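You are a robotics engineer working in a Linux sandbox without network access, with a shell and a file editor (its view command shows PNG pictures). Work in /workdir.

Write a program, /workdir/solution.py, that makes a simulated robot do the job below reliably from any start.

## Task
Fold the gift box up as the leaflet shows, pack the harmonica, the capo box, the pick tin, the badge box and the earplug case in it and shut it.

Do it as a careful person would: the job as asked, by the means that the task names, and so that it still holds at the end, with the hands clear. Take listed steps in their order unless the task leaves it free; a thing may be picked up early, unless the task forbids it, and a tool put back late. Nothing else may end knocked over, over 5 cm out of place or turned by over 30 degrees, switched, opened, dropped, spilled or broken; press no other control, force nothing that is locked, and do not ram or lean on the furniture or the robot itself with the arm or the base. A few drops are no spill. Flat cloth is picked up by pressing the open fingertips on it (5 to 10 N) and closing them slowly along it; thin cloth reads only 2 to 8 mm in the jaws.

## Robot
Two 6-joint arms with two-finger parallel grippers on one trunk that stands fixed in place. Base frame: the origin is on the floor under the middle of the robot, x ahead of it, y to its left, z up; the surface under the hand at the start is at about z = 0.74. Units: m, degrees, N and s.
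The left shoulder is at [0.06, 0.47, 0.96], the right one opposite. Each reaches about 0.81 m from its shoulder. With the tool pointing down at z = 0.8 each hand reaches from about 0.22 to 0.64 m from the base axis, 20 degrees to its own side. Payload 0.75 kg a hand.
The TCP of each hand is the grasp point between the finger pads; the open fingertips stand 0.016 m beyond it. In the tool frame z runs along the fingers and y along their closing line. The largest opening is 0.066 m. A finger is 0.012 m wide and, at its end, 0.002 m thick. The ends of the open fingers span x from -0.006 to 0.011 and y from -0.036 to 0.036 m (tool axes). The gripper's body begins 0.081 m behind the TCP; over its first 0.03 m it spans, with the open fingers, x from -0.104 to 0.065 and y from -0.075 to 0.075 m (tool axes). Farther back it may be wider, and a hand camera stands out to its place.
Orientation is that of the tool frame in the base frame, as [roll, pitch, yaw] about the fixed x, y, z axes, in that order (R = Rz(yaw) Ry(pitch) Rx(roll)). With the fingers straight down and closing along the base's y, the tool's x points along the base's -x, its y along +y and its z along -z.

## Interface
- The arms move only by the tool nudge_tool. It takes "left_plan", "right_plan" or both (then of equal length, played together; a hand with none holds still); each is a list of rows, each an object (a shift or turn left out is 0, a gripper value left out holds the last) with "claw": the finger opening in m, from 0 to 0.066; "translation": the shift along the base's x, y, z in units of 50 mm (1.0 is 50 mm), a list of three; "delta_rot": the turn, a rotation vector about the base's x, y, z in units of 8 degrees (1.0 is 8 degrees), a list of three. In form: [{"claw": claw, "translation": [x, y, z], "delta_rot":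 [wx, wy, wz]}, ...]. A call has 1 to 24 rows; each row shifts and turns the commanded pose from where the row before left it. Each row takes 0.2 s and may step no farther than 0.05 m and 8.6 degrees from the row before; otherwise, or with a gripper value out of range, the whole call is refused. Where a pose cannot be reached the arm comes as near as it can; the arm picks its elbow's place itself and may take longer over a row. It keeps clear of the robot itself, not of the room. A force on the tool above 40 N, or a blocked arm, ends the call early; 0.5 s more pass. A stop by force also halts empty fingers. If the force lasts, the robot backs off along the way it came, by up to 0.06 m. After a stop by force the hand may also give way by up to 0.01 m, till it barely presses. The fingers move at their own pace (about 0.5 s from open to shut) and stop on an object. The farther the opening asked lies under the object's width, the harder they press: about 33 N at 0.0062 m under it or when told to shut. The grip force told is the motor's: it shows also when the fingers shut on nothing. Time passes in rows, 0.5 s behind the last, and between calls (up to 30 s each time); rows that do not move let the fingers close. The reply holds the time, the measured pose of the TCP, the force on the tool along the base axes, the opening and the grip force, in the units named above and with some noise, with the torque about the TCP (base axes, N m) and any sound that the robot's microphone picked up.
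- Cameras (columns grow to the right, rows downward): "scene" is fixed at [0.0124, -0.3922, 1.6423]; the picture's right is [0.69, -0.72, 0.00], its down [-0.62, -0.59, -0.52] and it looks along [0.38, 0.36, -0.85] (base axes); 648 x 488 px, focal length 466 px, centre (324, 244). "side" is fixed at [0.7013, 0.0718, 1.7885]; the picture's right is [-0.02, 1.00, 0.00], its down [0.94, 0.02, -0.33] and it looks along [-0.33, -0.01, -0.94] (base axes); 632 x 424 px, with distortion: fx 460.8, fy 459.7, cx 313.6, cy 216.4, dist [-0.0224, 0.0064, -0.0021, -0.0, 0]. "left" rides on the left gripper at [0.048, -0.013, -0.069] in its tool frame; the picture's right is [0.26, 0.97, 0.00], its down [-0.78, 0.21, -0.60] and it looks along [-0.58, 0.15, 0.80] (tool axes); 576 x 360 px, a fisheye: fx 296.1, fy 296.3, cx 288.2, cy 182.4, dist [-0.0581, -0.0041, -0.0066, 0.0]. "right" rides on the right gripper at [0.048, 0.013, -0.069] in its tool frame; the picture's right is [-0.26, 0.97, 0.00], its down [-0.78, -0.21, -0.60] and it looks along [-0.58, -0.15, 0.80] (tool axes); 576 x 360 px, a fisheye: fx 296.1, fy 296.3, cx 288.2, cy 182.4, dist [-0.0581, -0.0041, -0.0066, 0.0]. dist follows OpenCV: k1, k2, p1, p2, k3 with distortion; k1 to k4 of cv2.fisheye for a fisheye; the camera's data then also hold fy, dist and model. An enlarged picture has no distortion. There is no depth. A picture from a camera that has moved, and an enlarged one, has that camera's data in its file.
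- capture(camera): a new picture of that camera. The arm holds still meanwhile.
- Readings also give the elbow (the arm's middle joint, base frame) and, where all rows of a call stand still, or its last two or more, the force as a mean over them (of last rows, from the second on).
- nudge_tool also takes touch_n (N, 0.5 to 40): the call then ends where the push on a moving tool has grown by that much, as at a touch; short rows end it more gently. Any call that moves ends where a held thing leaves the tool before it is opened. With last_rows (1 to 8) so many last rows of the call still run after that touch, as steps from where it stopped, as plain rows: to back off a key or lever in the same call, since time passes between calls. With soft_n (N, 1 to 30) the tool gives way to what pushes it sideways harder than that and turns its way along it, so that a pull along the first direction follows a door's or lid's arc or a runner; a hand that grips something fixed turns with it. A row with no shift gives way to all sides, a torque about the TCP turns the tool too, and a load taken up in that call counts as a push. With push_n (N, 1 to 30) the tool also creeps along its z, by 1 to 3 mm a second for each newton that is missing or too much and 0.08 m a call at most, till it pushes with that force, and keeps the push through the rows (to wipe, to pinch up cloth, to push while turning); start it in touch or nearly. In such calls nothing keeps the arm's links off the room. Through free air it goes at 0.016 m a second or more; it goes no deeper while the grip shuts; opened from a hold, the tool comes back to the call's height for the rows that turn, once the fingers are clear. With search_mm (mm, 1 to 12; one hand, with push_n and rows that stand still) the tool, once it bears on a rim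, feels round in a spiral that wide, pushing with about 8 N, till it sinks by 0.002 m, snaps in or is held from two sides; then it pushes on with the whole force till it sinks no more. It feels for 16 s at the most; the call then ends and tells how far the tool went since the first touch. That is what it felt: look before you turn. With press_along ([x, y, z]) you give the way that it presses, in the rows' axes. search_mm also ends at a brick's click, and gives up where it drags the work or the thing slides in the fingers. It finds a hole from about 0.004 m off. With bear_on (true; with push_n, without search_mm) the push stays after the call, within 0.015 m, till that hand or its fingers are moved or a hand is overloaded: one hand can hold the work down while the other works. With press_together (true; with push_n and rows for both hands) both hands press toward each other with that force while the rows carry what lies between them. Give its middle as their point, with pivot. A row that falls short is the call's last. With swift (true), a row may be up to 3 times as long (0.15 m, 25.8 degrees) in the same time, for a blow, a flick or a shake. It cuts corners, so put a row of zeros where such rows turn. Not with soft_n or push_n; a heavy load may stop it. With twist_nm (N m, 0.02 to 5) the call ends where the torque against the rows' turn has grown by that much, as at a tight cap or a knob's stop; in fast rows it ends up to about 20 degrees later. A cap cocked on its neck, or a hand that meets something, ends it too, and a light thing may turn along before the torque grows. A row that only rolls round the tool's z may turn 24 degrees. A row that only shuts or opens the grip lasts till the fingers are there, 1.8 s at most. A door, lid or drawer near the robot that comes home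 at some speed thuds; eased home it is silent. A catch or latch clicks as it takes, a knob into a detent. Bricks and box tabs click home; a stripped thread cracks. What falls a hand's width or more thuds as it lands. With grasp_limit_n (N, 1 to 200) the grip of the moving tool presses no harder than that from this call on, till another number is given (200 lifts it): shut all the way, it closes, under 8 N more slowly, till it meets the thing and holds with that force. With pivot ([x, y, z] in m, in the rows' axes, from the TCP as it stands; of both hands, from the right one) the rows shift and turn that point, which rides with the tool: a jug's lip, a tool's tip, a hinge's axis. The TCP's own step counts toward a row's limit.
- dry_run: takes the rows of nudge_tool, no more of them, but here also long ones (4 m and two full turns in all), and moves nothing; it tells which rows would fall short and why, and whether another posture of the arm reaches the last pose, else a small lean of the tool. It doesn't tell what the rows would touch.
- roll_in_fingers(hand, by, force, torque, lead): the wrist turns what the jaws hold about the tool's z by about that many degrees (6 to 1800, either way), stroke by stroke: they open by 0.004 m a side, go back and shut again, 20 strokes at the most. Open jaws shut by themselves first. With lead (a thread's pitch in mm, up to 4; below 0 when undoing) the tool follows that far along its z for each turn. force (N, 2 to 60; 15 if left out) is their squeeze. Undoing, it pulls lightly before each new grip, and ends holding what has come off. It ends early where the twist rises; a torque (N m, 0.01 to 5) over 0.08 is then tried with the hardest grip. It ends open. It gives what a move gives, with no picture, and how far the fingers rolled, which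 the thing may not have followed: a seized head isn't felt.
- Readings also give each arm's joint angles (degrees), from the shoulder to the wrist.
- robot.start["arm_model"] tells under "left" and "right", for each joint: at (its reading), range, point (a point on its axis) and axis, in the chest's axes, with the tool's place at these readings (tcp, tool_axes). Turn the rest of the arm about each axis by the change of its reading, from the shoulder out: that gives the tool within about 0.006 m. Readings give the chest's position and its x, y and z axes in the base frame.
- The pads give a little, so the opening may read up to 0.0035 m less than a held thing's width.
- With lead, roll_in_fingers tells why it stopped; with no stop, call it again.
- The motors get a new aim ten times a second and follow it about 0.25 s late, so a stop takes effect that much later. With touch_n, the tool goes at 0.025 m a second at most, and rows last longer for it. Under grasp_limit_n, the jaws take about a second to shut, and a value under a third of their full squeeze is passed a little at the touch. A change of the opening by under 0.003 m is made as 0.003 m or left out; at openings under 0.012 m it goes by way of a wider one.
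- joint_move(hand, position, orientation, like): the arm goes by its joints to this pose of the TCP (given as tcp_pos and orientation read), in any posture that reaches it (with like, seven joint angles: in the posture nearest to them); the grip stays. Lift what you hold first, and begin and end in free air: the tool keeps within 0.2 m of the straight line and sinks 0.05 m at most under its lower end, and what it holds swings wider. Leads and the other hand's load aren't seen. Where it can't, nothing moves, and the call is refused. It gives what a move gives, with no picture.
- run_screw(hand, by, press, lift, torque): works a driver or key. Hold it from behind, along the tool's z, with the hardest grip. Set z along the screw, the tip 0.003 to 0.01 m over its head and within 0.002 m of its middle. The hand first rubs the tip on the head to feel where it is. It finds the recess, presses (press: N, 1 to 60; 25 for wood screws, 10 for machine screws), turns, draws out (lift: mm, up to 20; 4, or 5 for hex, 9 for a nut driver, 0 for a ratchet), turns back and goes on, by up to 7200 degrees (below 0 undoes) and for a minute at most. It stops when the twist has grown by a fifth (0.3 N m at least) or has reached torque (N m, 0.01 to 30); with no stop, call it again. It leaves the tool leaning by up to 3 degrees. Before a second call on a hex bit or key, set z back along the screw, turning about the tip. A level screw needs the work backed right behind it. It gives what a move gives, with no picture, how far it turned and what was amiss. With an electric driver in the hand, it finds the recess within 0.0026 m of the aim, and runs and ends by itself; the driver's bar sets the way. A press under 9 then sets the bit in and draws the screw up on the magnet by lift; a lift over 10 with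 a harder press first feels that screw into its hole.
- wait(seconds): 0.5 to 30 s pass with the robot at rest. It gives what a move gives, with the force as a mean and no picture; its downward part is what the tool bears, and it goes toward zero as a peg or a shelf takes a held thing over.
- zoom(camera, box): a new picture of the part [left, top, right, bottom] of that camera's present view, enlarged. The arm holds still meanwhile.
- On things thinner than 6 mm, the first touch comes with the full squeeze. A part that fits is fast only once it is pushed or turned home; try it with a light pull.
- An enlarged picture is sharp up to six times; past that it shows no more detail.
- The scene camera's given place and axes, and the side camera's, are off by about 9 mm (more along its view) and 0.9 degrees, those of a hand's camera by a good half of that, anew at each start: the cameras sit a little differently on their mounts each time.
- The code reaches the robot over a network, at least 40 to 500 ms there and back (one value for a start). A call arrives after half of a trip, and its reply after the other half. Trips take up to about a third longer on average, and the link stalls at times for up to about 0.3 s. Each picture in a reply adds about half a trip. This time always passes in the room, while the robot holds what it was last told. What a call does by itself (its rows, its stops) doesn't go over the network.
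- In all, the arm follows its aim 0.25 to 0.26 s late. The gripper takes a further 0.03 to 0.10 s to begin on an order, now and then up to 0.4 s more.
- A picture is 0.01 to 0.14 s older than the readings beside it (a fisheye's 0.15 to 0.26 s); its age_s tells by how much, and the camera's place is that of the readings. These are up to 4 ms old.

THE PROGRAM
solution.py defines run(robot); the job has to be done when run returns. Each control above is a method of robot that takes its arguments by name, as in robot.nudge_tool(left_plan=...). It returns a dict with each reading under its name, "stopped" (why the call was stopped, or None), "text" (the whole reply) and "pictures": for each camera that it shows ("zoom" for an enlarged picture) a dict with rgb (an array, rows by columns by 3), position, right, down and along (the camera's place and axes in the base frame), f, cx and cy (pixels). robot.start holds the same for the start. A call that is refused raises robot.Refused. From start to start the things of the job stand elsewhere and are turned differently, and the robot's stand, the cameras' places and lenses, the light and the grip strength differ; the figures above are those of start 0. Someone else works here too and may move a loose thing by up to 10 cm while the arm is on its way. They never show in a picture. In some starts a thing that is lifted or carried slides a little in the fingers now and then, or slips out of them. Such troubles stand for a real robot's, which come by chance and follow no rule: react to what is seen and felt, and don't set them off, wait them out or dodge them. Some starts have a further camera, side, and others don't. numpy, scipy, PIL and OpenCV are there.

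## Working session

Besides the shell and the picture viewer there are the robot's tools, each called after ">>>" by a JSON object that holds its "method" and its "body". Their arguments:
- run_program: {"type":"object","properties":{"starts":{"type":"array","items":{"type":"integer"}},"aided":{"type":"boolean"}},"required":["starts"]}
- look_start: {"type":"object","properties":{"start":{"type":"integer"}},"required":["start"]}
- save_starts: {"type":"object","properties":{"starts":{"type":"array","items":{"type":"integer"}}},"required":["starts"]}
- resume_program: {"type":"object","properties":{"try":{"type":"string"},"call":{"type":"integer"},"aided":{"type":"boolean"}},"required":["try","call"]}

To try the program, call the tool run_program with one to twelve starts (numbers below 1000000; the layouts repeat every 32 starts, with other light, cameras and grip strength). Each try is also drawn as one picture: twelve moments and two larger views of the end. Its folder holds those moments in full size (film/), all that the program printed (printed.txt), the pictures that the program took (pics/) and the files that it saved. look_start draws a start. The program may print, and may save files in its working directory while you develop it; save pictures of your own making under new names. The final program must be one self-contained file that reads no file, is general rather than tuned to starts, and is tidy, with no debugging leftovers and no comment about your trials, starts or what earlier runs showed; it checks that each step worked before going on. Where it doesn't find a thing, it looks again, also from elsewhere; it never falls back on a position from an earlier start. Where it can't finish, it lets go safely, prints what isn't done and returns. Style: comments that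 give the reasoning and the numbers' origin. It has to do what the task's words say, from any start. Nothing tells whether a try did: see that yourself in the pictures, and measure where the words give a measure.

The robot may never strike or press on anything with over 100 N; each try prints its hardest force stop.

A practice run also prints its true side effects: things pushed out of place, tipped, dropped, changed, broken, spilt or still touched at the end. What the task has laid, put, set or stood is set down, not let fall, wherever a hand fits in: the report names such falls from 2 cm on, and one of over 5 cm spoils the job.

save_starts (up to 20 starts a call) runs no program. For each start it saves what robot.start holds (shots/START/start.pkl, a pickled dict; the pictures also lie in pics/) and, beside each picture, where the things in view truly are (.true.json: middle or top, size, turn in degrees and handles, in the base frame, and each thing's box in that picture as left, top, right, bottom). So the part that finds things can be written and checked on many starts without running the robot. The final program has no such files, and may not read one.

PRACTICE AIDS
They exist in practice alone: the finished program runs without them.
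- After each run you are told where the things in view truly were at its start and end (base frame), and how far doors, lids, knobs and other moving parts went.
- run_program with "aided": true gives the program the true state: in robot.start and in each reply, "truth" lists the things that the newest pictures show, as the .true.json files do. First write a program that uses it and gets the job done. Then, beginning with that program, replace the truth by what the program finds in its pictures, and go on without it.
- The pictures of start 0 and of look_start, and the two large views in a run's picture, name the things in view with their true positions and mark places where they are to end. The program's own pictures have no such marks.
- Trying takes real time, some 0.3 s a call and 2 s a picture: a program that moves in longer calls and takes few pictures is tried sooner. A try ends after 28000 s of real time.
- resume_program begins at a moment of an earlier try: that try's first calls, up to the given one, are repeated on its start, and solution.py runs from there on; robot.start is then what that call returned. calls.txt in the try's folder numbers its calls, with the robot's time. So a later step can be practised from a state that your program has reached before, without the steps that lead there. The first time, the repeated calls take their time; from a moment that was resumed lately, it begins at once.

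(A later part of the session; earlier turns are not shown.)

View /workdir/tmp/a.png

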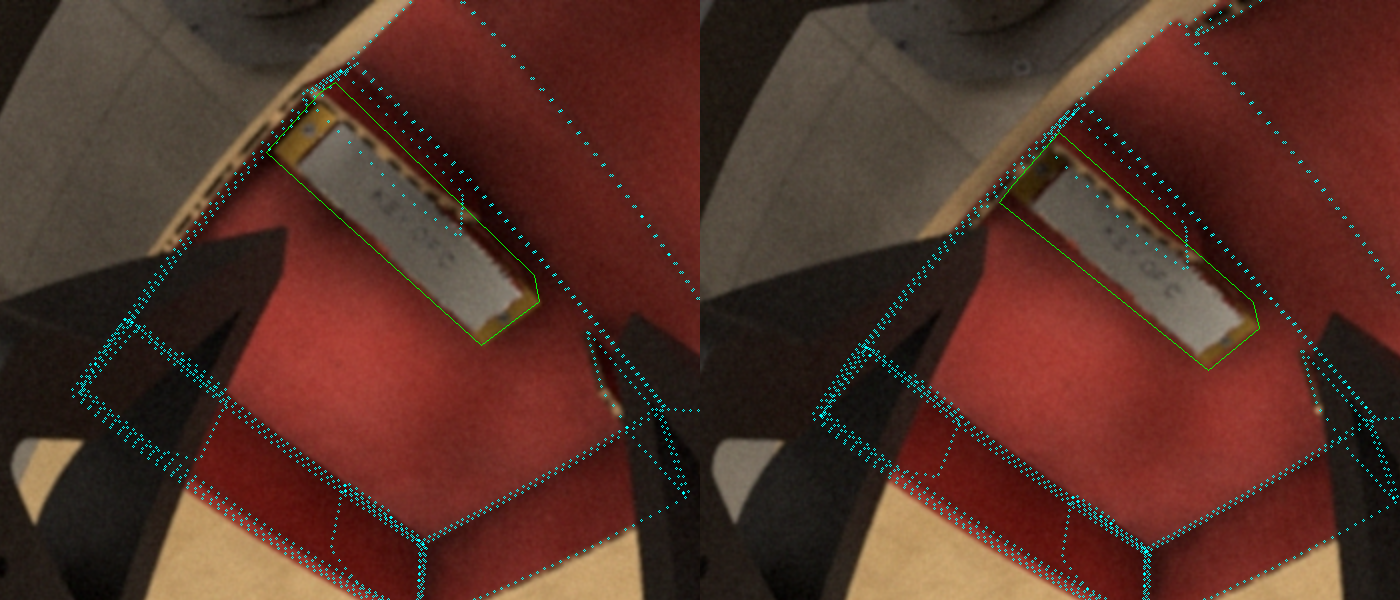

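```bash
cd /workdir && md5sum solution.py tmp/solution_088.py && wc -l src/* && cat src/h_job.py
```

```text
ec1bc608f9651bc8536fac90af27b12b  solution.py
ec1bc608f9651bc8536fac90af27b12b  tmp/solution_088.py
   269 src/a_geometry.py
   249 src/b_motion.py
   318 src/c_blank.py
    94 src/d_things.py
   238 src/e_bench.py
   410 src/f_folds.py
   204 src/g_carry.py
   192 src/h_job.py
  1974 total
# ------------------------------------------------------------------------------------------------------------ the job

# Where each thing lies in the box, with its length along x (mm), and how far the hand leans toward the lid to keep the
# wedge of its fingers off the nearest wall. This leaves a finger's room between them, and room for wings and flap.
# The long things go in from the back to the front, so that opening fingers nudge them away from the flap's way.
PLACES = {'harmonica': (-29, 50, -14), 'capo box': (-36, 8, 0), 'pick tin': (49, -26, 6),
          'badge box': (-30, -38, 15), 'earplug case': (56, 33, -6)}
# The table that the hands sweep around the box while they fold it (mm).
ELBOW_ROOM = symmetric([(55, -345), (55, -200), (200, -150), (200, 265), (110, 345), (45, 380)])


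class Job(Carrier):
    """The steps of the job."""

    def station(self, x=0.395, y=-0.06):
        """The box square to the robot. At the default place both arms reach all that they have to fold."""
        side = np.sign(self.box.T[1, 1])
        return pose(UP * (self.box.T[2, 3] - TABLE)) @ Box.lying(x, y * side, 90 - 90 * side).T

    def find_all(self):
        self.find_box()
        self.calibrate_arms()
        self.survey(*THINGS)
        # To raise a near panel, a finger has to stand on the table 0.156 m this side of the box's middle. The blank
        # may hide the table's edge in places, so the nearer readings count. The platform needs 0.415 m in any case.
        bare = cv2.blur(self.wood, (5, 15))[:, abs(CELLS[0, :, 1]) < 0.35] > 0.5
        edge = np.percentile(CELLS[bare.argmax(0)[bare.any(0)], 0, 0], 25)
        self.outer = self.station(np.clip(edge + 0.172, 0.415, 0.455))

    def make_room(self):
        sweep = [Box(blend(self.box.T, self.outer, share)) for share in np.linspace(0, 1, 12)]
        self.taken = painted([outline for box in sweep for outline in box.outlines()], 15) | painted(
            [apply(T, np.c_[ELBOW_ROOM, np.zeros(len(ELBOW_ROOM))] / 1e3) for T in (self.outer, self.station(0.36))])

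        def clear(thing):
            return not (painted([thing.outline()]) & self.taken).any()

        for name in THINGS:
            if not clear(self.things[name]):
                self.bring(name, clear)
        self.park(self.rear)
        self.look(self.front, -130)

    def raise_sides(self):
        front, rear = self.front, self.rear
        self.crease(front, 'near side', self.outer, (-90, -40, 0), (-1, 0, 0), 53, TO_LID, tilt=8)
        self.crease(front, 'far side', self.station(0.34), (90, -40, 0), AWAY, 53, TO_LID, tilt=8)
        # The inner wall's edge is lifted a little now, while a finger can still pin the card: the roll starts under it.
        # The pin stands in the middle of the 7 mm strip between the two walls, or the wrong crease would bend.
        self.crease(front, 'inner', self.station(), (0, -133.4, 0), TO_FRONT, 52, AWAY, slightly=True)
        self.slide(self.station(), front)
        self.hold(rear, (0, 100, 0), (0, -0.6, -1), 20)
        for side in (NEAR, FAR):
            ears = [WHICH[side] + 'front ear', WHICH[side] + 'back ear']
            self.box.angle.update(dict.fromkeys(ears, -22))  # they meet the card as the side goes over, and bend back
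            self.overbend(front, WHICH[side] + 'side', (96.5 * side, -15, 0), (side, 0, 0), 53, (0, 0.15, -1), TO_FRONT,
                          93, lead=16 + 6 * side, also=ears)  # the arm is softer at the far side

    def fold_front_ears(self):
        self.front_ear(NEAR)
        self.front_ear(FAR)

    def roll_front_wall(self):
        def action():
            if self.box.angle['front'] < 18:
                self.hold(self.rear, (5, -40, 0), (0.15, -0.8, -1), 24)
                self.look(self.front, -170, 'inner')
                self.lift_front()
            self.hold(self.rear, (0, 62, 0), (0, -0.6, -1), 20)
            # Seen from behind, the wall stands out against the table.
            self.look(self.front, -110, 'front', 'inner', *(['top'] if self.box.angle['top'] else []), top=TO_FRONT)
            if self.box.angle['front'] < 18:
                return
            try:
                self.roll()
                self.press_home()
            finally:
                if self.box.angle['front'] < 90:
                    self.claw(self.front, OPEN)  # or the springing wall would cling to the fingers and lift the box
                    self.rise(self.front, 0.08)

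        self.attempt('lock the front wall', self.front, action, lambda: self.box.angle['front'] == 90, tries=5)
        for side in (NEAR, FAR):
            self.box.angle.update({WHICH[side] + 'side': 90, WHICH[side] + 'front ear': 90})

    def fold_back_ears(self):
        front = self.front
        self.line(front, self.tips((-5, -71, 12), (0, 0.09, -1), AWAY), angle=4)  # it holds the box by the roll
        self.claw(front, 0)
        front.contact = np.zeros(3)
        self.push(front, 10)
        self.look(self.rear, 130, 'near back ear', 'far back ear')
        self.back_ear(NEAR)
        self.back_ear(FAR)
        self.push(front, 0)
        self.claw(front, 30)
        self.rise(front, 0.07)
        self.park(front)

    def fold_wings_and_flap(self):
        """These need the table under the lid, so they are creased before the back wall goes up."""
        rear = self.rear
        self.crease(rear, 'near wing', self.outer, (-85.3, 217, 0), (-1, 0, 0), 45, TO_FRONT)
        self.crease(rear, 'far wing', self.station(0.385), (85.3, 217, 0), AWAY, 45, TO_FRONT)
        self.crease(rear, 'flap', self.station(), (0, 266.2, 0), TO_LID, 45, AWAY)
        self.slide(self.station(), rear)
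        self.hold(self.front, (0, 33, 0), (0, 0.22, -1), 20)
        for side in (NEAR, FAR):
            hinge = (91.8 * side, 215, 0)
            self.overbend(rear, WHICH[side] + 'wing', hinge, (side, 0, 0), 45, (0, -0.1, -1), TO_FRONT, 92)
        # The flap is left short of square: its spring against the front wall is what keeps the lid shut.
        self.overbend(rear, 'flap', (0, 272.7, 0), TO_LID, 45, (0.1, 0, -1), AWAY, 72)

    def stand_back_wall(self, *hold):
        def action():
            self.hold(self.front, *hold)
            if self.box.angle['back'] < 18:
                self.lift_lid()
            self.raise_back()
            self.rise(self.front, 0.07)

        def raised():
            self.look_at_lid()
            return self.box.angle['back'] >= 35

        self.attempt('raise the back wall', self.rear, action, raised)

    def raise_back_wall(self):
        self.slide(self.station(0.38, 0), self.rear)  # where both hands reach into it
        self.stand_back_wall((25, -15, 0), (0, 0.25, -1), 20)

    def pack(self, name):
        x, y, lean = PLACES[name]

        def places(thing):
            flat = pose(self.point((x, y, CARD + 1)), turn(UP * heading(self.vector(AWAY))))
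            axis = np.cross(UP, self.vector(TO_LID))
            return [(pose(UP * thing.size[1] / 2e3 * abs(cos_sin(angle)[1])) @ about(flat[:3, 3], axis * angle) @ flat,
                     0.3 * abs(angle - lean)) for angle in (lean - 6, lean, lean + 6)]

        def inside(thing):
            corners = self.local(thing.outline())
            return abs(corners[:, 0]).max() < 89 and -61 < corners[:, 1].min() and corners[:, 1].max() < 70

        self.bring(name, inside, places)

    def shut(self):
        forces = iter((12, 20, 26, 26))  # more force pushes a wing past a thing that is in its way

        def opening():  # from the near side, the lid's edges stand out against the table
            self.park(self.rear)
            place = np.array([-130, 5, 140])
            self.go(self.front, self.tips(place, self.outward(self.front, place, 8), AWAY), OPEN)
            if not self.locate(self.front, 'back', 'lid'):
                self.look(self.front, -130, 'back', 'lid')
            return 180 - self.box.angle['back'] - self.box.angle['lid']

        def action():
            if self.box.angle['back'] < 28:  # something has pressed it down again
                self.stand_back_wall(*ON_ROLL)
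            if self.box.angle['back'] + self.box.angle['lid'] < 166:  # the flap is not in yet
                self.close_lid()
                if opening() > 14:
                    return
            self.press_seam(next(forces))

        self.look_at_lid()
        self.attempt('shut the lid', self.rear, action, lambda: opening() < 3, tries=4)
        self.park(self.front)

    def steps(self):
        return [('find the box and the things', self.find_all), ('make room', self.make_room),
                ('raise the sides', self.raise_sides), ('fold the front ears in', self.fold_front_ears),
                ('roll the front wall over', self.roll_front_wall), ('fold the back ears in', self.fold_back_ears),
                ('fold the wings and the flap', self.fold_wings_and_flap),
                ('raise the back wall', self.raise_back_wall),
                *((f'pack the {name}', lambda name=name: self.pack(name)) for name in THINGS),
                ('shut the box', self.shut)]


def run(robot):
    job = Job(robot)
    steps = job.steps()
    for i, (what, step) in enumerate(steps):
        try:
            step()
        except (Trouble, ValueError) as trouble:  # the latter comes from a fit that has nothing to work on
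            print(f'Stopped: {trouble}. Not done: {"; ".join(what for what, _ in steps[i:])}.')
            for arm in job.arms.values():
                job.back_off(arm)
            return
    print('The box is folded, packed and shut.')
```

```bash
cd /workdir && cat src/g_carry.py
```

```text
# -------------------------------------------------------------------------------------------------- moving the things

GRIP = 12  # N: ample for 100 g, and light enough for a carton
FOUND = 0.52  # a true match scores over 0.55 and a false one under 0.47


class Carrier(Folder):
    """Finding the things, and carrying them."""

    def __init__(self, robot):
        super().__init__(robot)
        self.things, self.fallen = {}, set()
        self.taken = np.zeros(CELLS.shape[:2], bool)  # where the box and the hands need the table

    def nearest_arm(self, xy):
        return self.arms['left' if xy[1] > 0.02 * self.box.T[1, 1] else 'right']

    def over_box(self, xy):
        return bool(abs(self.local(np.r_[xy, TABLE])).max() < 100)

    def view_of(self, arm, xy, distance):
        """A picture of a spot on the table from this far behind the fingertips."""
        target = np.r_[xy, TABLE + 0.01]
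        leans = (pose(target, pointing(heading(target - SHOULDER[arm.hand]), lean))
                 for lean in range(-25 if xy[0] < PLATFORM[0] + 0.09 else 0, 41, 5))  # to see past the platform
        poses = (self.lifted([T @ pose((0.2 * distance + 0.02, 0, -distance))])[0] for T in leans)
        self.park(self.other(arm))
        self.go(arm, next((T for T in poses if arm.stretch(T) < EASY_STRETCH), self.parked(arm)), OPEN)
        picture = self.view(arm)
        self.note_table(picture)
        if self.over_box(xy) and not self.locate(arm, picture=picture):
            self.look_at_lid()
        return picture

    def spot(self, picture, name, xy, radius):
        """Looks for a thing around a spot and notes where it is."""
        guesses = [self.things.get(name, Thing(name))]
        if name in self.fallen:  # it may lie on its side, and in the box also on top of another thing
            guesses = [Thing(name), Thing(name).tipped()] + [Thing(name, floor=0.022)] * self.over_box(xy)
        thing, quality = find_thing(picture, guesses, np.linalg.norm(CELLS - xy, axis=2) < radius)
        found = quality > FOUND - 0.07 * self.over_box(thing.xy)  # shade and neighbours leave less contrast in there
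        if found:
            self.things[name] = thing
        return found

    def survey(self, *names):
        """Looks over the table till all these things are found. The views overlap where the fingers hide a part."""
        missing = set(names)
        for x, y in ((0.45, 0.38), (0.27, 0.28), (0.58, 0.36), (0.27, 0.42), (0.38, 0.48), (0.5, 0.2), (0.28, 0.1)):
            for side in (-1, 1):
                if missing:
                    xy = np.array([x, y * side])
                    picture = self.view_of(self.nearest_arm(xy), xy, 0.22)
                    missing -= {name for name in missing if self.spot(picture, name, xy, 0.3)}
        if missing:
            raise Trouble(f'cannot find the {" or the ".join(sorted(missing))}')

    def seek(self, name):
        """Finds a thing from close by. It may have been moved or have slipped, so the search widens."""
        for _ in range(4):
            xy = self.things[name].xy
            arm = self.nearest_arm(xy)
            if not any(self.spot(self.view_of(arm, xy, distance), name, xy, radius)
                       for distance, radius in ((0.08, 0.09), (0.2, 0.25))):
                self.survey(name)
            elif np.linalg.norm(self.things[name].xy - xy) < 0.03:
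                return
        raise Trouble(f'cannot make out the {name}')

    def strain(self, arm, T, gap, name):
        """What speaks against a pose of the hand: a long reach, a wrist near its limit, a touch on anything known,
        and its body over what is not bare table, since something tall may stand there."""
        q = arm.joints(T)
        if q is None or arm.stretch(T) > EASY_STRETCH + 0.012:
            return np.inf
        points, card = apply(T, gripper(gap)), self.box.points()
        card = card[card[:, 2] > TABLE + 0.02]
        card = np.concatenate([card - UP * up for up in (0, 0.04, 0.08)])  # the lid overhangs, and the hand comes down
        room = min(self.box.clearance(points), body_clearance(T, card) - 0.005,
                   apply(T, BODY)[:, 2].min() - TABLE - 0.03, (points[:, ::2] - PLATFORM).max(1).min() - 0.015,
                   *(thing.clearance(points) for thing in self.things.values() if thing.name != name))
        return (1e3 * max(arm.stretch(T) - EASY_STRETCH + 0.02, 0) + 5e3 * max(0.003 - room, 0)
                + 0.6 * (self.wood[cells(apply(T, BODY))] < 0).sum()
                + 0.03 * abs(q[5]) + 0.5 * max(abs(q[5]) - 140, 0) + 0.5 * max(20 - abs(q[4]), 0))

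    def plan(self, arm, thing, places):
        """The least strained way to grip a thing across its width and set it on one of the places (pose, cost). The
        hand may lean along the thing, the same at both ends, and come a little askew, as the jaws square it up."""
        spins = range(0, 360, 15) if thing.round else (0, 180)
        skews = (0,) if thing.round else (0, -12, 12)
        best = (np.inf, None, None, None)
        for lean in range(-30, 41, 10):
            def hand(T, spin):  # the fingers touch with their ends, so these go just below a flat thing's middle
                return T @ pose(UP * (thing.size.min() / 2e3 - 0.0025), pointing(spin, lean))

            picks = [(self.strain(arm, T, thing.opening, thing.name) + abs(skew), T)
                     for spin, skew in product(spins, skews) for T in [hand(thing.T, spin + skew)]]
            puts = [(self.strain(arm, T, thing.size[1] + 8, thing.name) + cost, T, place)
                    for (place, cost), spin in product(places, spins) for T in [hand(place, spin)]]
            if puts:
                pick, put = (min(options, key=lambda option: option[0]) for options in (picks, puts))
                best = min(best, (pick[0] + put[0] + 0.2 * abs(lean), pick[1], *put[1:]), key=lambda option: option[0])
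        return best

    def carry(self, arm, thing, pick, put, place, into_box):
        """Picks a thing up, carries it low and sets it down."""
        self.park(self.other(arm))
        self.go(arm, pose(UP * 0.025) @ pick, thing.opening, height=0.05)
        self.settle(arm)
        self.line(arm, pick, step=0.008, free=True)
        self.settle(arm)
        self.claw(arm, 0, limit=GRIP)
        if not thing.fills(arm.gap) and thing.tipped().fills(arm.gap):
            # The fingers tell better than a picture which face is down. But they may just have caught a corner, so
            # a thing that is not known to have fallen gets a second look first.
            thing = thing.tipped() if thing.name in self.fallen else thing
            self.fallen.add(thing.name)
        if not thing.fills(arm.gap):
            raise Trouble(f'the {thing.name} is not between the fingers')
        width = thing.size[1]
        try:
            before = self.box.T
            # The thing hides many of the box's edges. If the box seems farther off than the two arms ever differ by,
            # the hand looks again from higher up.
            for height in (0.045, 0.14):
                self.box.T = before
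                self.go(arm, self.lifted([put], height)[0], height=0.045)
                if not into_box or not self.locate(arm) or apart(before, self.box.T)[0] < 0.01:
                    break
            put, place = (self.box.T @ inverse(before) @ T for T in (put, place))
            self.line(arm, self.lifted([put], 0.045)[0], pose(UP * 0.012) @ put, step=0.012, free=True)
            self.settle(arm)
            self.line(arm, put, step=0.004)
            self.settle(arm)
            if arm.gap < width - 5:
                raise Trouble(f'the {thing.name} has slipped out')
            if arm.now()[2, 3] > put[2, 3] + 0.025:  # higher than on any other thing
                raise Trouble(f'the {thing.name} rests on a wall')
        except Trouble:
            self.wait(1)
            if arm.gap < width - 5:
                self.fallen.add(thing.name)
                self.things[thing.name] = thing.moved(*arm.now()[:2, 3], thing.yaw)
            else:
                self.go(arm, pick, height=0.045)  # back to where it came from, rather than letting it fall
            raise
        self.claw(arm, width + 7)
        self.fallen.discard(thing.name)
        self.things[thing.name] = Thing(thing.name, *place[:2, 3], heading(place[:, 0]), thing.size)
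        self.line(arm, self.lifted([put], 0.05)[0], step=0.012)

    def pull(self, arm, thing):
        """Hooks the shut fingertips behind a thing that is too far to grip, and draws it some 8 cm nearer."""
        azimuth = heading(thing.xy - SHOULDER[arm.hand][:2])
        away = np.r_[cos_sin(azimuth), 0]
        behind = min(thing.size[:2] / 2e3 / (abs(away @ thing.T[:3, :2]) + 1e-6)) + 0.022

        def at(distance):
            place = apply(thing.T, UP * 0.009) + away * distance
            poses = [pose(place, pointing(azimuth, lean)) for lean in range(0, 46, 3)]
            return next((T for T in poses if arm.stretch(T) < EASY_STRETCH), poses[-1])

        self.go(arm, pose(UP * 0.025) @ at(behind), 0)
        self.settle(arm)
        self.line(arm, *map(at, behind - np.linspace(0, 0.09, 4)), step=0.008)
        self.rise(arm)
        self.things[thing.name] = thing.moved(*thing.xy - 0.075 * away[:2], thing.yaw)

    def free_spots(self, thing):
        """The nearest spots of bare table where a thing, lying along x, is out of the way and easy to grip."""
        others = painted([other.outline() for other in self.things.values() if other.name != thing.name], 4)
        bare = (cv2.blur(self.wood, (7, 7)) > 0) | painted([thing.outline()], 14)
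        fits = np.ones(CELLS.shape[:2], bool)
        for free, room in ((bare, (30, 30)), (~others, (24, 56)), (~self.taken, (12, 12))):
            kernel = np.ones(((thing.size[:2] + room) / GRID / 1e3).astype('i'), np.uint8)
            fits &= cv2.erode(free.astype(np.uint8), kernel) > 0
        spots = CELLS[::10, ::10][fits[::10, ::10]]
        spots = spots[(spots[:, 0] > 0.3) & (np.linalg.norm(abs(spots) - SHOULDER['left'][:2], axis=1) < 0.54)]
        distances = np.linalg.norm(spots - thing.xy, axis=1)
        return [(pose(UP * 0.001) @ on_table(*spots[i], 0), 100 * distances[i]) for i in distances.argsort()[:6]]

    def bring(self, name, there, places_in_box=None):
        """Moves a thing till it is seen to be there: into the box if one grip serves both ends, else to a free spot.
        A thing that has fallen is taken up and set down properly, if a hand can get at it."""
        for _ in range(10):
            try:
                self.seek(name)
                thing = self.things[name]
                if there(thing) and name not in self.fallen:
                    return
                arm = self.nearest_arm(thing.xy)
                direct = self.plan(arm, thing, places_in_box(thing) if places_in_box else [])
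                plan = direct if direct[0] < 90 else self.plan(arm, thing, self.free_spots(thing))
                if plan[0] < 150:
                    self.carry(arm, thing, *plan[1:], into_box=plan is direct)
                elif there(thing):
                    return
                else:
                    self.pull(arm, thing)
            except Trouble as trouble:
                print(f'move the {name}: {trouble}')
                for arm in self.at_work(self.front, self.rear):
                    self.back_off(arm)
        raise Trouble(f'could not move the {name}')
```

```bash
cd /workdir && ls -d runs/* 2>/dev/null | tail -3; ls; d=$(ls -d */089_start227 2>/dev/null); echo $d; cat $d/printed.txt; ls $d $d/pics | head -150
```

```text
runs/089_start233
runs/089_start234
runs/089_start235
dev
lg.py
mk.sh
mockall.sh
mont.py
pics
runs
shots
solution.py
src
start0
t.sh
tmp
runs/089_start227
raise the near side: stopped in row 2 (right hand): the force on the tool passed its limit at 40 N (the readings are from after the stop); the commanded pose is now the measured one
raise the near side: not done yet
raise the far side: not done yet
raise the near wing: not done yet
raise the near wing: not done yet
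slide the box: not done yet
move the harmonica: stopped in row 2 (left hand): the force on the tool passed its limit at 48 N (the readings are from after the stop); the commanded pose is now the measured one
move the harmonica: stopped in row 5 (left hand): the held thing left the tool; the commanded pose is now the measured one
Stopped: could not move the harmonica. Not done: pack the harmonica; pack the capo box; pack the pick tin; pack the badge box; pack the earplug case; shut the box.
runs/089_start227:
calls.txt
film
film.png
pics
printed.txt
solution.py

runs/089_start227/pics:
000_left.json
000_left.png
000_right.json
000_right.png
000_scene.json
000_scene.png
000_side.json
000_side.png
005_left.json
005_left.png
008_left.json
008_left.png
012_left.json
012_left.png
015_left.json
015_left.png
019_left.json
019_left.png
023_left.json
023_left.png
027_left.json
027_left.png
032_right.json
032_right.png
036_right.json
036_right.png
040_right.json
040_right.png
044_right.json
044_right.png
047_right.json
047_right.png
051_right.json
051_right.png
055_right.json
055_right.png
060_right.json
060_right.png
065_left.json
065_left.png
070_right.json
070_right.png
075_left.json
075_left.png
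080_right.json
080_right.png
085_left.json
085_left.png
090_right.json
090_right.png
094_left.json
094_left.png
099_right.json
099_right.png
1009_left.json
1009_left.png
1020_left.json
1020_left.png
1025_right.json
1025_right.png
1046_left.json
1046_left.png
104_left.json
104_left.png
1064_left.json
1064_left.png
1078_left.json
1078_left.png
108_right.json
108_right.png
1095_left.json
1095_left.png
1109_left.json
1109_left.png
1126_left.json
1126_left.png
113_left.json
113_left.png
118_right.json
118_right.png
139_right.json
139_right.png
143_right.json
143_right.png
162_right.json
162_right.png
166_left.json
166_left.png
177_left.json
177_left.png
200_left.json
200_left.png
205_right.json
205_right.png
225_right.json
225_right.png
228_right.json
228_right.png
261_right.json
261_right.png
279_right.json
279_right.png
283_right.json
283_right.png
302_right.json
302_right.png
321_right.json
321_right.png
324_right.json
324_right.png
339_right.json
339_right.png
342_right.json
342_right.png
377_right.json
377_right.png
395_right.json
395_right.png
399_right.json
399_right.png
440_right.json
440_right.png
471_right.json
471_right.png
503_right.json
503_right.png
517_right.json
517_right.png
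530_right.json
530_right.png
537_right.json
537_right.png
555_right.json
555_right.png
598_left.json
598_left.png
609_left.json
609_left.png
621_left.json
621_left.png
644_left.json
```

View /workdir/tmp/a.png

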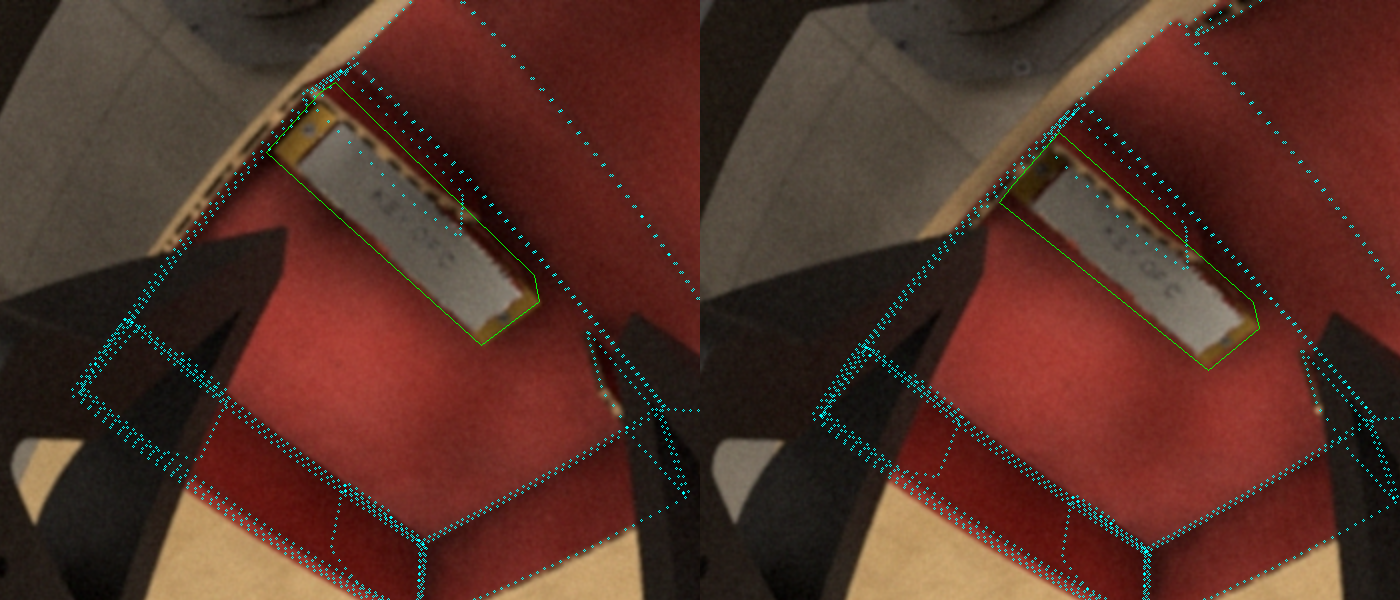

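```bash
cd /workdir && cat src/d_things.py; cat tmp/chk11.py; cat tmp/chk6.py
```

```text
# ----------------------------------------------------------------------------------------------- the things to pack

# name: length, width and height in mm; the colours that it shows; those of its print and glare, which decide nothing
THINGS = {
    'harmonica': ((102, 27, 20), ('pale', 'brass'), ('yellow',)),
    'capo box': ((82, 36, 20), ('green',), ('pale',)),
    'pick tin': ((56, 40, 18), ('yellow',), ('pale', 'brass')),
    'badge box': ((72, 34, 18), ('blue',), ('pale',)),
    'earplug case': ((42, 42, 20), ('orange',), ('pale', 'brass')),
}


class Thing:
    """One of the things, lying at x, y with its length along yaw. The size (mm) tells which face is down."""

    def __init__(self, name, x=0, y=0, yaw=0, size=None, floor=0.0):
        self.name, self.size, self.floor = name, np.array(THINGS[name][0] if size is None else size), floor
        self.T = pose(UP * floor) @ on_table(x, y, yaw)
        self.xy, self.yaw = np.array([x, y]), yaw
        self.round = self.size[0] == self.size[1]
        self.opening = min(self.size[1:].max() + 22, OPEN)  # of the fingers that come for it, whichever face is down

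    def moved(self, x, y, yaw):
        return Thing(self.name, x, y, yaw, self.size, self.floor)

    def tipped(self):
        return Thing(self.name, *self.xy, self.yaw, self.size[[0, 2, 1]], self.floor)

    def fills(self, gap):
        """Whether the fingers may be holding it across its width; their pads give by up to 3.5 mm."""
        return -5 < gap - self.size[1] < 3

    def corners(self, margin=0):
        """The corners of its two ends; the earplug case, which is as wide as long, is a disc."""
        (length, width, height), half = self.size, self.size / 2 + (margin, margin, 0)
        ring = np.array(cos_sin(np.arange(0, 360, 20))).T if length in (width, height) else product((1, -1), repeat=2)
        points = [(a, b, end) if self.round else (a, end, b) for a, b in ring for end in (1, -1)]
        return apply(self.T, (np.array(points) * half + UP * height / 2) / 1e3)

    def outline(self, margin=0):
        """Its footprint on the table."""
        hull = cv2.convexHull(self.corners(margin)[:, :2].astype('f'))[:, 0]
        return np.c_[hull, np.full(len(hull), TABLE)]

    def clearance(self, points):
        (x, y, z), (length, width, height) = abs(apply(inverse(self.T), points)).T, self.size / 1e3
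        beyond = [np.hypot(x, y) - length / 2] if self.round else [x - length / 2, y - width / 2]
        return np.max([*beyond, z - height], 0).min()


def likeness(picture, name):
    """+1 where the picture has the thing's colours, -1 where it has others, 0 where it is dark (fingers, print)."""
    _, own, neutral = THINGS[name]
    colour = picture.colour
    layer = np.where(sum(colour[c] for c in ('wood', 'card', 'green', 'blue', 'yellow', 'orange', 'pale')), -1.0, 0.0)
    layer[sum(colour[c] for c in neutral) > 0] = 0
    layer[sum(colour[c] for c in own) > 0] = 1
    # Pale patches far longer than any of the things are the leaflet, the floor or a wall.
    count, patches, stats, _ = cv2.connectedComponentsWithStats(
        cv2.morphologyEx(colour['pale'].astype(np.uint8), cv2.MORPH_OPEN, np.ones((3, 3), np.uint8)))
    for i in 1 + np.flatnonzero(stats[1:count, cv2.CC_STAT_AREA] > 150):
        rays = picture.rays(np.argwhere(patches == i)[::7, ::-1])
        spots = rays[:, :2] * (picture.T[2, 3] - TABLE - 0.02) / np.maximum(-rays[:, 2:], 0.1)
        if np.ptp(spots, axis=0).max() > 0.16:
            layer[patches == i] = -1
    return layer.astype('f')


def fit_thing(picture, thing, layer):
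    """Slides and turns the thing till its silhouette covers its colours; also gives how well it does (1 at best)."""
    def silhouette(x, margin=0):
        hull = cv2.convexHull(picture.project(thing.moved(*x).corners(margin)).astype('f'))
        return cv2.fillConvexPoly(np.zeros(layer.shape, np.uint8), np.round(hull * 16).astype('i'), 1, shift=4)

    def score(x):
        inside = silhouette(x)
        return cv2.mean(layer, inside)[0] - cv2.mean(layer, silhouette(x, 7) - inside)[0]

    x, best = climb(score, [*thing.xy, thing.yaw], [0.006, 0.006, 8])
    pixels = picture.project(thing.moved(*x).corners())
    whole = (pixels > 0).all() and (pixels < layer.shape[::-1]).all()
    return thing.moved(*x), best / 2 * whole


def find_thing(picture, guesses, region):
    """The best match within a region of the table's map for any of the ways that a thing may lie, and its quality.
    A slanting view barely tells these ways apart, so the first holds unless another is clearly better."""
    layer, fits = likeness(picture, guesses[0].name), []
    for thing in guesses:
        evidence = np.where(region, from_above(picture, layer, thing.floor + thing.size[2] / 2e3), -1).astype('f')
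        footprint = thing.moved(0, 0, 0).outline(2)[:, :2]
        _, *x = best_match(evidence, [footprint], [0] if thing.round else range(0, 180, 12), rim=4)
        fits.append(fit_thing(picture, thing.moved(*x), layer))
    return max(fits, key=lambda fit: fit[1] + 0.05 * (fit is fits[0]))
import sys; sys.path.insert(0,'/workdir/tmp')
from chk6 import *
A={n:90 for n in N.PANELS if n not in ('floor','far tab','near tab','back','lid','flap')}; A.update(back=42,lid=0,flap=55)
def go(run,k,name,box0):
    cam=k.split('_')[1]; p=N.Picture(data(f'runs/{run}/pics/{k}.png'),N.white_balance(N.Picture(data(f'runs/{run}/pics/000_{cam}.png'))))
    box=N.Box(N.Box.lying(*box0).T,A)
    hub=N.apply(p.T,[0,0,0.1]); eye=lambda x:N.pose(x[:3])@N.about(hub,x[3:6])@p.T
    bx=lambda x:box.changed(angle={'back':42+x[6],'near back ear':90+x[7],'far back ear':90+x[8]})
    x,_=N.climb(lambda x:bx(x).agreement(p,eye(x)),np.zeros(9),[.012,.012,.006,2,2,3,6,1e-9,1e-9])
    for reach in (20,12,8,5,3):
        panels,flat,pixels,normals=bx(x).silhouette(p,eye(x)); found,ok=N.card_edges(p,pixels,normals,reach)
        r=N.least_squares(lambda x:np.r_[((p.project(bx(x).place(panels,flat),eye(x))-found)*normals).sum(1)[ok]/max(reach/6,.6),x/[.02,.02,.01,4,4,6,10,5,5]],x,loss='cauchy',x_scale=[1e-3]*3+[.3]*6); x=r.x
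    p.T=eye(x); b=bx(x); t,q=N.find_thing(p,[N.Thing(name)],np.linalg.norm(N.CELLS-b.T[:2,3],axis=2)<0.14)
    c=N.apply(N.inverse(b.T),t.outline())*1e3; print(k,'edges fit',round((abs(r.fun[:-9])<1.4).mean(),2),ok.sum(),'x',x.round(3),'q',round(q,2),'x range',c[:,0].min().round(),c[:,0].max().round(),'y range',c[:,1].min().round(),c[:,1].max().round())
    im=cv2.resize(p.rgb[...,::-1],None,fx=2,fy=2)
    for n,F in b.frames().items():
        for u in p.project(N.apply(F,N.PRISMS[n][1][:,:3]+N.UP*0.003)): cv2.circle(im,tuple(np.round(u*2).astype(int)),1,(255,255,0))
    cv2.polylines(im,[np.round(cv2.convexHull(p.project(t.corners()).astype('f'))*2).astype('i')],True,(0,255,0)); return im
if __name__=='__main__':
    ims=[go('089_start227',k,'harmonica',(0.38,0,0)) for k in ('984_left','997_left')]
    cv2.imwrite('tmp/a.png',np.hstack([i[:600,100:800] for i in ims]))
import sys,json,glob,pickle,importlib.util
sys.path.insert(0,'/workdir'); sys.path.insert(0,'/workdir/tmp')
import numpy as np, cv2
import solution as N, old082 as O
np.set_printoptions(suppress=True,linewidth=160,precision=2)
def data(f):
    d=json.load(open(f[:-4]+'.json')); d['rgb']=cv2.imread(f)[...,::-1].copy(); return d
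if __name__=='__main__':
  for run,cam,ks in (('082_start223','left',('066','076','086','096','105','115','124')),('082_start223','right',('061','081')),('080_start203','left',None),('082_start222','right',None)):
    fs=sorted(glob.glob(f'runs/{run}/pics/*_{cam}.png')); g=N.white_balance(N.Picture(data(fs[0]))); print(run,cam,fs[0][-13:],g)
    for f in ([f'runs/{run}/pics/{k}_{cam}.png' for k in ks] if ks else fs[8:11]):
        d=data(f); line=f[-13:-4]
        for M,p in ((O,O.Picture(d)),(N,N.Picture(d,g))):
            line+='  |'+' '.join(f"{n[:3]} {M.find_thing(p,[M.Thing(n)],np.ones(M.CELLS.shape[:2],bool))[1]:.2f}" for n in M.THINGS)
        print(line)
```

```bash
cd /workdir && sed -n 1,140p src/c_blank.py
```

```text
# ------------------------------------------------------------------------------------------------- the box's model

def mirrored(outline):
    return [(-x, y) for x, y in outline[::-1]]


def symmetric(outline):
    return outline + mirrored(outline)


# The flat blank as measured in enlarged pictures (mm). The card is 3 mm thick and bends about its middle layer.
# name: the panel that it hangs on, a point of its crease, the axis about which it folds up, its outline
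CARD = 3
SIDE_WALL = [(96.5, -74), (149.6, -74), (149.6, 74), (96.5, 74)]
BACK_EAR = [(100, 73.3), (147.8, 73.3), (147.8, 113.6), (137.7, 133.3), (100, 133.3)]
FRONT_EAR = [(x, -y) for x, y in BACK_EAR[::-1]]
WING = [(91.8, 136.5), (94, 136.6), (101, 138.3), (110, 143.8), (119.3, 154), (128, 167.5), (137.2, 185.4),
        (137.2, 248.6), (91.8, 266.9)]
TAB = [(37.6, -191.3), (68.6, -191.3), (71.3, -188.2), (35, -188.2)]
PANELS = {
    'floor': (None, None, None, symmetric([(96.5, -76.5), (96.5, 76.5)])),
    'far side': ('floor', (96.5, 0), (0, -1), SIDE_WALL),
    'near side': ('floor', (-96.5, 0), (0, 1), mirrored(SIDE_WALL)),
    'far front ear': ('far side', (0, -73.3), (-1, 0), FRONT_EAR),
    'near front ear': ('near side', (0, -73.3), (-1, 0), mirrored(FRONT_EAR)),
    'far back ear': ('far side', (0, 73.3), (1, 0), BACK_EAR),
    'near back ear': ('near side', (0, 73.3), (1, 0), mirrored(BACK_EAR)),
    'front': ('floor', (0, -76.5), (-1, 0), symmetric([(98.2, -131), (98.2, -76.5)])),
    'top': ('front', (0, -129.5), (-1, 0), symmetric([(94, -136.4), (94, -129.5)])),
    'inner': ('top', (0, -136.4), (-1, 0), symmetric([(90.7, -188.2), (94, -136.4)])),
    'far tab': ('inner', (0, 0), (1, 0), TAB),
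    'near tab': ('inner', (0, 0), (1, 0), mirrored(TAB)),
    'back': ('floor', (0, 76.5), (1, 0), symmetric([(96.7, 76.5), (96.7, 130.3)])),
    'lid': ('back', (0, 129.6), (1, 0), symmetric([(93, 129.6), (93, 273.6)])),
    'far wing': ('lid', (91.8, 0), (0, -1), WING),
    'near wing': ('lid', (-91.8, 0), (0, 1), mirrored(WING)),
    'flap': ('lid', (0, 272.7), (1, 0), symmetric([(87.5, 272.7), (75.7, 318)])),
}
OUTLINES = {name: np.array(panel[3]) / 1e3 for name, panel in PANELS.items()}
NEAR, FAR = -1, 1
WHICH = {NEAR: 'near ', FAR: 'far '}


def prism(outline):
    """A panel's bounding planes (normal, offset), and points every 4 mm along its rim with their outward normals."""
    edges = np.roll(outline, -1, 0) - outline
    lengths = np.linalg.norm(edges, axis=1)
    normals = np.c_[edges[:, 1], -edges[:, 0], 0 * lengths] / lengths[:, None]
    planes = np.r_[np.c_[normals, (normals[:, :2] * outline).sum(1)], [[0, 0, 1, CARD / 1e3], [0, 0, -1, 0]]]
    rim = [np.r_[corner + edge * t / length, 0, normal]
           for corner, edge, length, normal in zip(outline, edges, lengths, normals) if length > 0.006
           for t in np.linspace(0.002, length - 0.002, max(2, int(length / 0.004)))]
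    return planes, np.array(rim)


PRISMS = {name: prism(outline) for name, outline in OUTLINES.items()}


class Box:
    """The box's pose T and the angle of each crease (0 is flat). T is a mirror image if the lid lies to the right."""

    def __init__(self, T=np.eye(4), angle=None):
        self.T, self.angle = T, {**dict.fromkeys(PANELS, 0.0), **(angle or {})}

    @staticmethod
    def lying(x, y, yaw):
        T = on_table(x, y, yaw)
        return Box(T @ np.diag([np.sign(T[0, 0]), 1, 1, 1]))

    def changed(self, shift=(0, 0, 0), angle=None):
        """The box slid by x and y (mm) and turned on the table, with some creases at other angles."""
        T = pose([shift[0] / 1e3, shift[1] / 1e3, 0]) @ about(self.T[:3, 3], UP * shift[2]) @ self.T
        return Box(T, {**self.angle, **(angle or {})})

    def frames(self):
        """For each panel, the pose that takes its points in the flat blank to where they are now."""
        frames = {None: self.T}
        for name, (parent, point, axis, _) in PANELS.items():
            frames[name] = frames[parent]
            if self.angle[name]:
                frames[name] = frames[name] @ about(np.r_[point, CARD / 2] / 1e3, np.r_[axis, 0] * self.angle[name])
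        del frames[None]
        return frames

    def place(self, panels, points):
        frames = np.array(list(self.frames().values()))[panels]
        return np.einsum('nij,nj->ni', frames[:, :3, :3], points) + frames[:, :3, 3]

    def outlines(self):
        return [apply(frame, np.c_[OUTLINES[name], 0 * OUTLINES[name][:, 0]]) for name, frame in self.frames().items()]

    def points(self):
        """Points all over the card."""
        rims = [apply(frame, PRISMS[name][1][:, :3]) for name, frame in self.frames().items()]
        return np.concatenate([ring for rim in rims for ring in np.linspace(rim, rim.mean(0), 8)])

    def relief(self):
        """A map of how high the card reaches within 24 mm of each cell."""
        heights, points = np.zeros(CELLS.shape[:2], 'f'), self.points()
        np.maximum.at(heights, cells(points), points[:, 2])
        return cv2.dilate(heights, cv2.getStructuringElement(cv2.MORPH_ELLIPSE, (25, 25)))

    def clearance(self, points):
        """About how far the nearest of the points is from the card."""
        return min((apply(inverse(frame), points) @ PRISMS[name][0][:, :3].T - PRISMS[name][0][:, 3]).max(1).min()
                   for name, frame in self.frames().items())

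    def covers(self, eye, rays):
        """Which of the rays from the eye meet the card."""
        met = np.zeros(len(rays), bool)
        for name, frame in self.frames().items():
            planes = PRISMS[name][0]
            normals = planes[:, :3] @ frame[:3, :3].T
            slope = rays @ normals.T + 1e-12
            distance = (planes[:, 3] - normals @ (eye - frame[:3, 3])) / slope
            met |= np.where(slope < 0, distance, 0).max(1) < np.where(slope > 0, distance, 9).min(1)
        return met

    def silhouette(self, picture, T):
        """Points of the silhouette as seen from T: their panel, place in the flat blank, pixel and outward normal."""
        parts = []
        for i, (name, frame) in enumerate(self.frames().items()):
            rim, eye = PRISMS[name][1], apply(inverse(frame), T[:3, 3])
            edge_seen = ((eye - rim[:, :3]) * rim[:, 3:]).sum(1) > 0
            for z, outward, face_seen in ((CARD / 1e3, UP, eye[2] > CARD / 1e3), (0, -UP, eye[2] < 0)):
                flat, normal = np.split(rim[edge_seen != face_seen] + [0, 0, z, 0, 0, 0], 2, axis=1)
                parts.append((np.full(len(flat), i), flat, apply(frame, flat),
                              np.cross(UP, normal) @ frame[:3, :3].T, (normal + outward) @ frame[:3, :3].T))
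        panels, flat, points, along, outward = map(np.concatenate, zip(*parts))
        pixels = picture.project(points, T)
        normals = edge_normals(picture.project(points + along * 1e-4, T) - pixels,
                               picture.project(points + outward * 1e-4, T) - pixels)
        ok = (pixels > 3).all(1) & (pixels < np.array(picture.rgb.shape[1::-1]) - 4).all(1)
        ok &= (points - T[:3, 3]) @ T[:3, 2] > 0.02
        for beyond in (1, 5):
            ok[ok] = ~self.covers(T[:3, 3], picture.rays(pixels[ok] + normals[ok] * beyond, T))
        return panels[ok], flat[ok], pixels[ok], normals[ok]

    def agreement(self, picture, T):
        """The pixels where card is both expected and seen, less those where it is expected and table is seen."""
```

```bash
cd /workdir && grep -n "" runs/089_start227/calls.txt | sed -n '955,1012p' | cut -c1-260
```

```text
955:955 1888.8 s nudge_tool
956:956 1889.9 s wait
957:957 1889.9 s capture
958:958 1896.3 s nudge_tool
959:959 1897.3 s nudge_tool
960:960 1901.7 s nudge_tool
961:961 1902.5 s nudge_tool
962:962 1903.2 s nudge_tool
963:963 1904.6 s nudge_tool
964:964 1905.4 s nudge_tool
965:965 1907.8 s nudge_tool
966:966 1912.0 s nudge_tool
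967:967 1913.4 s nudge_tool
968:968 1914.2 s nudge_tool
969:969 1914.9 s nudge_tool
970:970 1916.1 s nudge_tool
971:971 1916.9 s nudge_tool
972:972 1917.7 s nudge_tool
973:973 1918.7 s nudge_tool
974:974 1920.0 s nudge_tool
975:975 1921.0 s nudge_tool
976:976 1922.4 s nudge_tool
977:977 1923.4 s wait
978:978 1923.5 s capture
979:979 1925.7 s nudge_tool
980:980 1927.2 s nudge_tool
981:981 1928.0 s nudge_tool
982:982 1928.7 s nudge_tool
983:983 1930.1 s nudge_tool
984:984 1930.8 s nudge_tool
985:985 1933.2 s nudge_tool
986:986 1934.6 s nudge_tool
987:987 1936.0 s nudge_tool
988:988 1937.1 s nudge_tool
989:989 1937.9 s nudge_tool
990:990 1938.6 s nudge_tool
991:991 1939.4 s nudge_tool
992:992 1940.8 s nudge_tool
993:993 1941.7 s nudge_tool
994:994 1943.1 s nudge_tool
995:995 1944.2 s wait
996:996 1944.2 s capture
997:997 1946.7 s nudge_tool
998:998 1948.2 s nudge_tool
999:999 1949.7 s nudge_tool
1000:1000 1951.9 s nudge_tool
1001:1001 1953.5 s nudge_tool
1002:1002 1954.8 s nudge_tool
1003:1003 1956.0 s nudge_tool
1004:1004 1956.7 s nudge_tool
1005:1005 1957.7 s nudge_tool
1006:1006 1959.2 s nudge_tool
1007:1007 1960.2 s nudge_tool
1008:1008 1961.5 s nudge_tool
1009:1009 1962.6 s wait
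1010:1010 1962.7 s capture
1011:1011 1964.7 s nudge_tool
1012:1012 1966.2 s nudge_tool
```

```bash
cd /workdir && ls runs/089_start227/pics | grep png | sort -n | awk -F_ '$1>900 && $1<1030' | tr '\n' ' '; cat mont.py | head -20
```

```text
910_left.png 928_left.png 956_right.png 960_right.png 971_right.png 984_left.png 997_left.png 1009_left.png 1020_left.png 1025_right.png import sys
from PIL import Image, ImageDraw
def mont(files,out,cols,scale=1.0,label=True):
    ims=[Image.open(f).convert('RGB') for f in files]
    ims=[im.resize((int(im.width*scale),int(im.height*scale)),Image.LANCZOS) for im in ims]
    w=max(i.width for i in ims); h=max(i.height for i in ims)
    W=Image.new('RGB',(cols*w,((len(ims)+cols-1)//cols)*h))
    for i,im in enumerate(ims):
        if label: ImageDraw.Draw(im).text((3,3),files[i].split('/')[-1][:-4],fill=(0,255,255))
        W.paste(im,((i%cols)*w,(i//cols)*h))
    W.save(out)
if __name__=='__main__':
    mont(sys.argv[4:],sys.argv[1],int(sys.argv[2]),float(sys.argv[3]))
```

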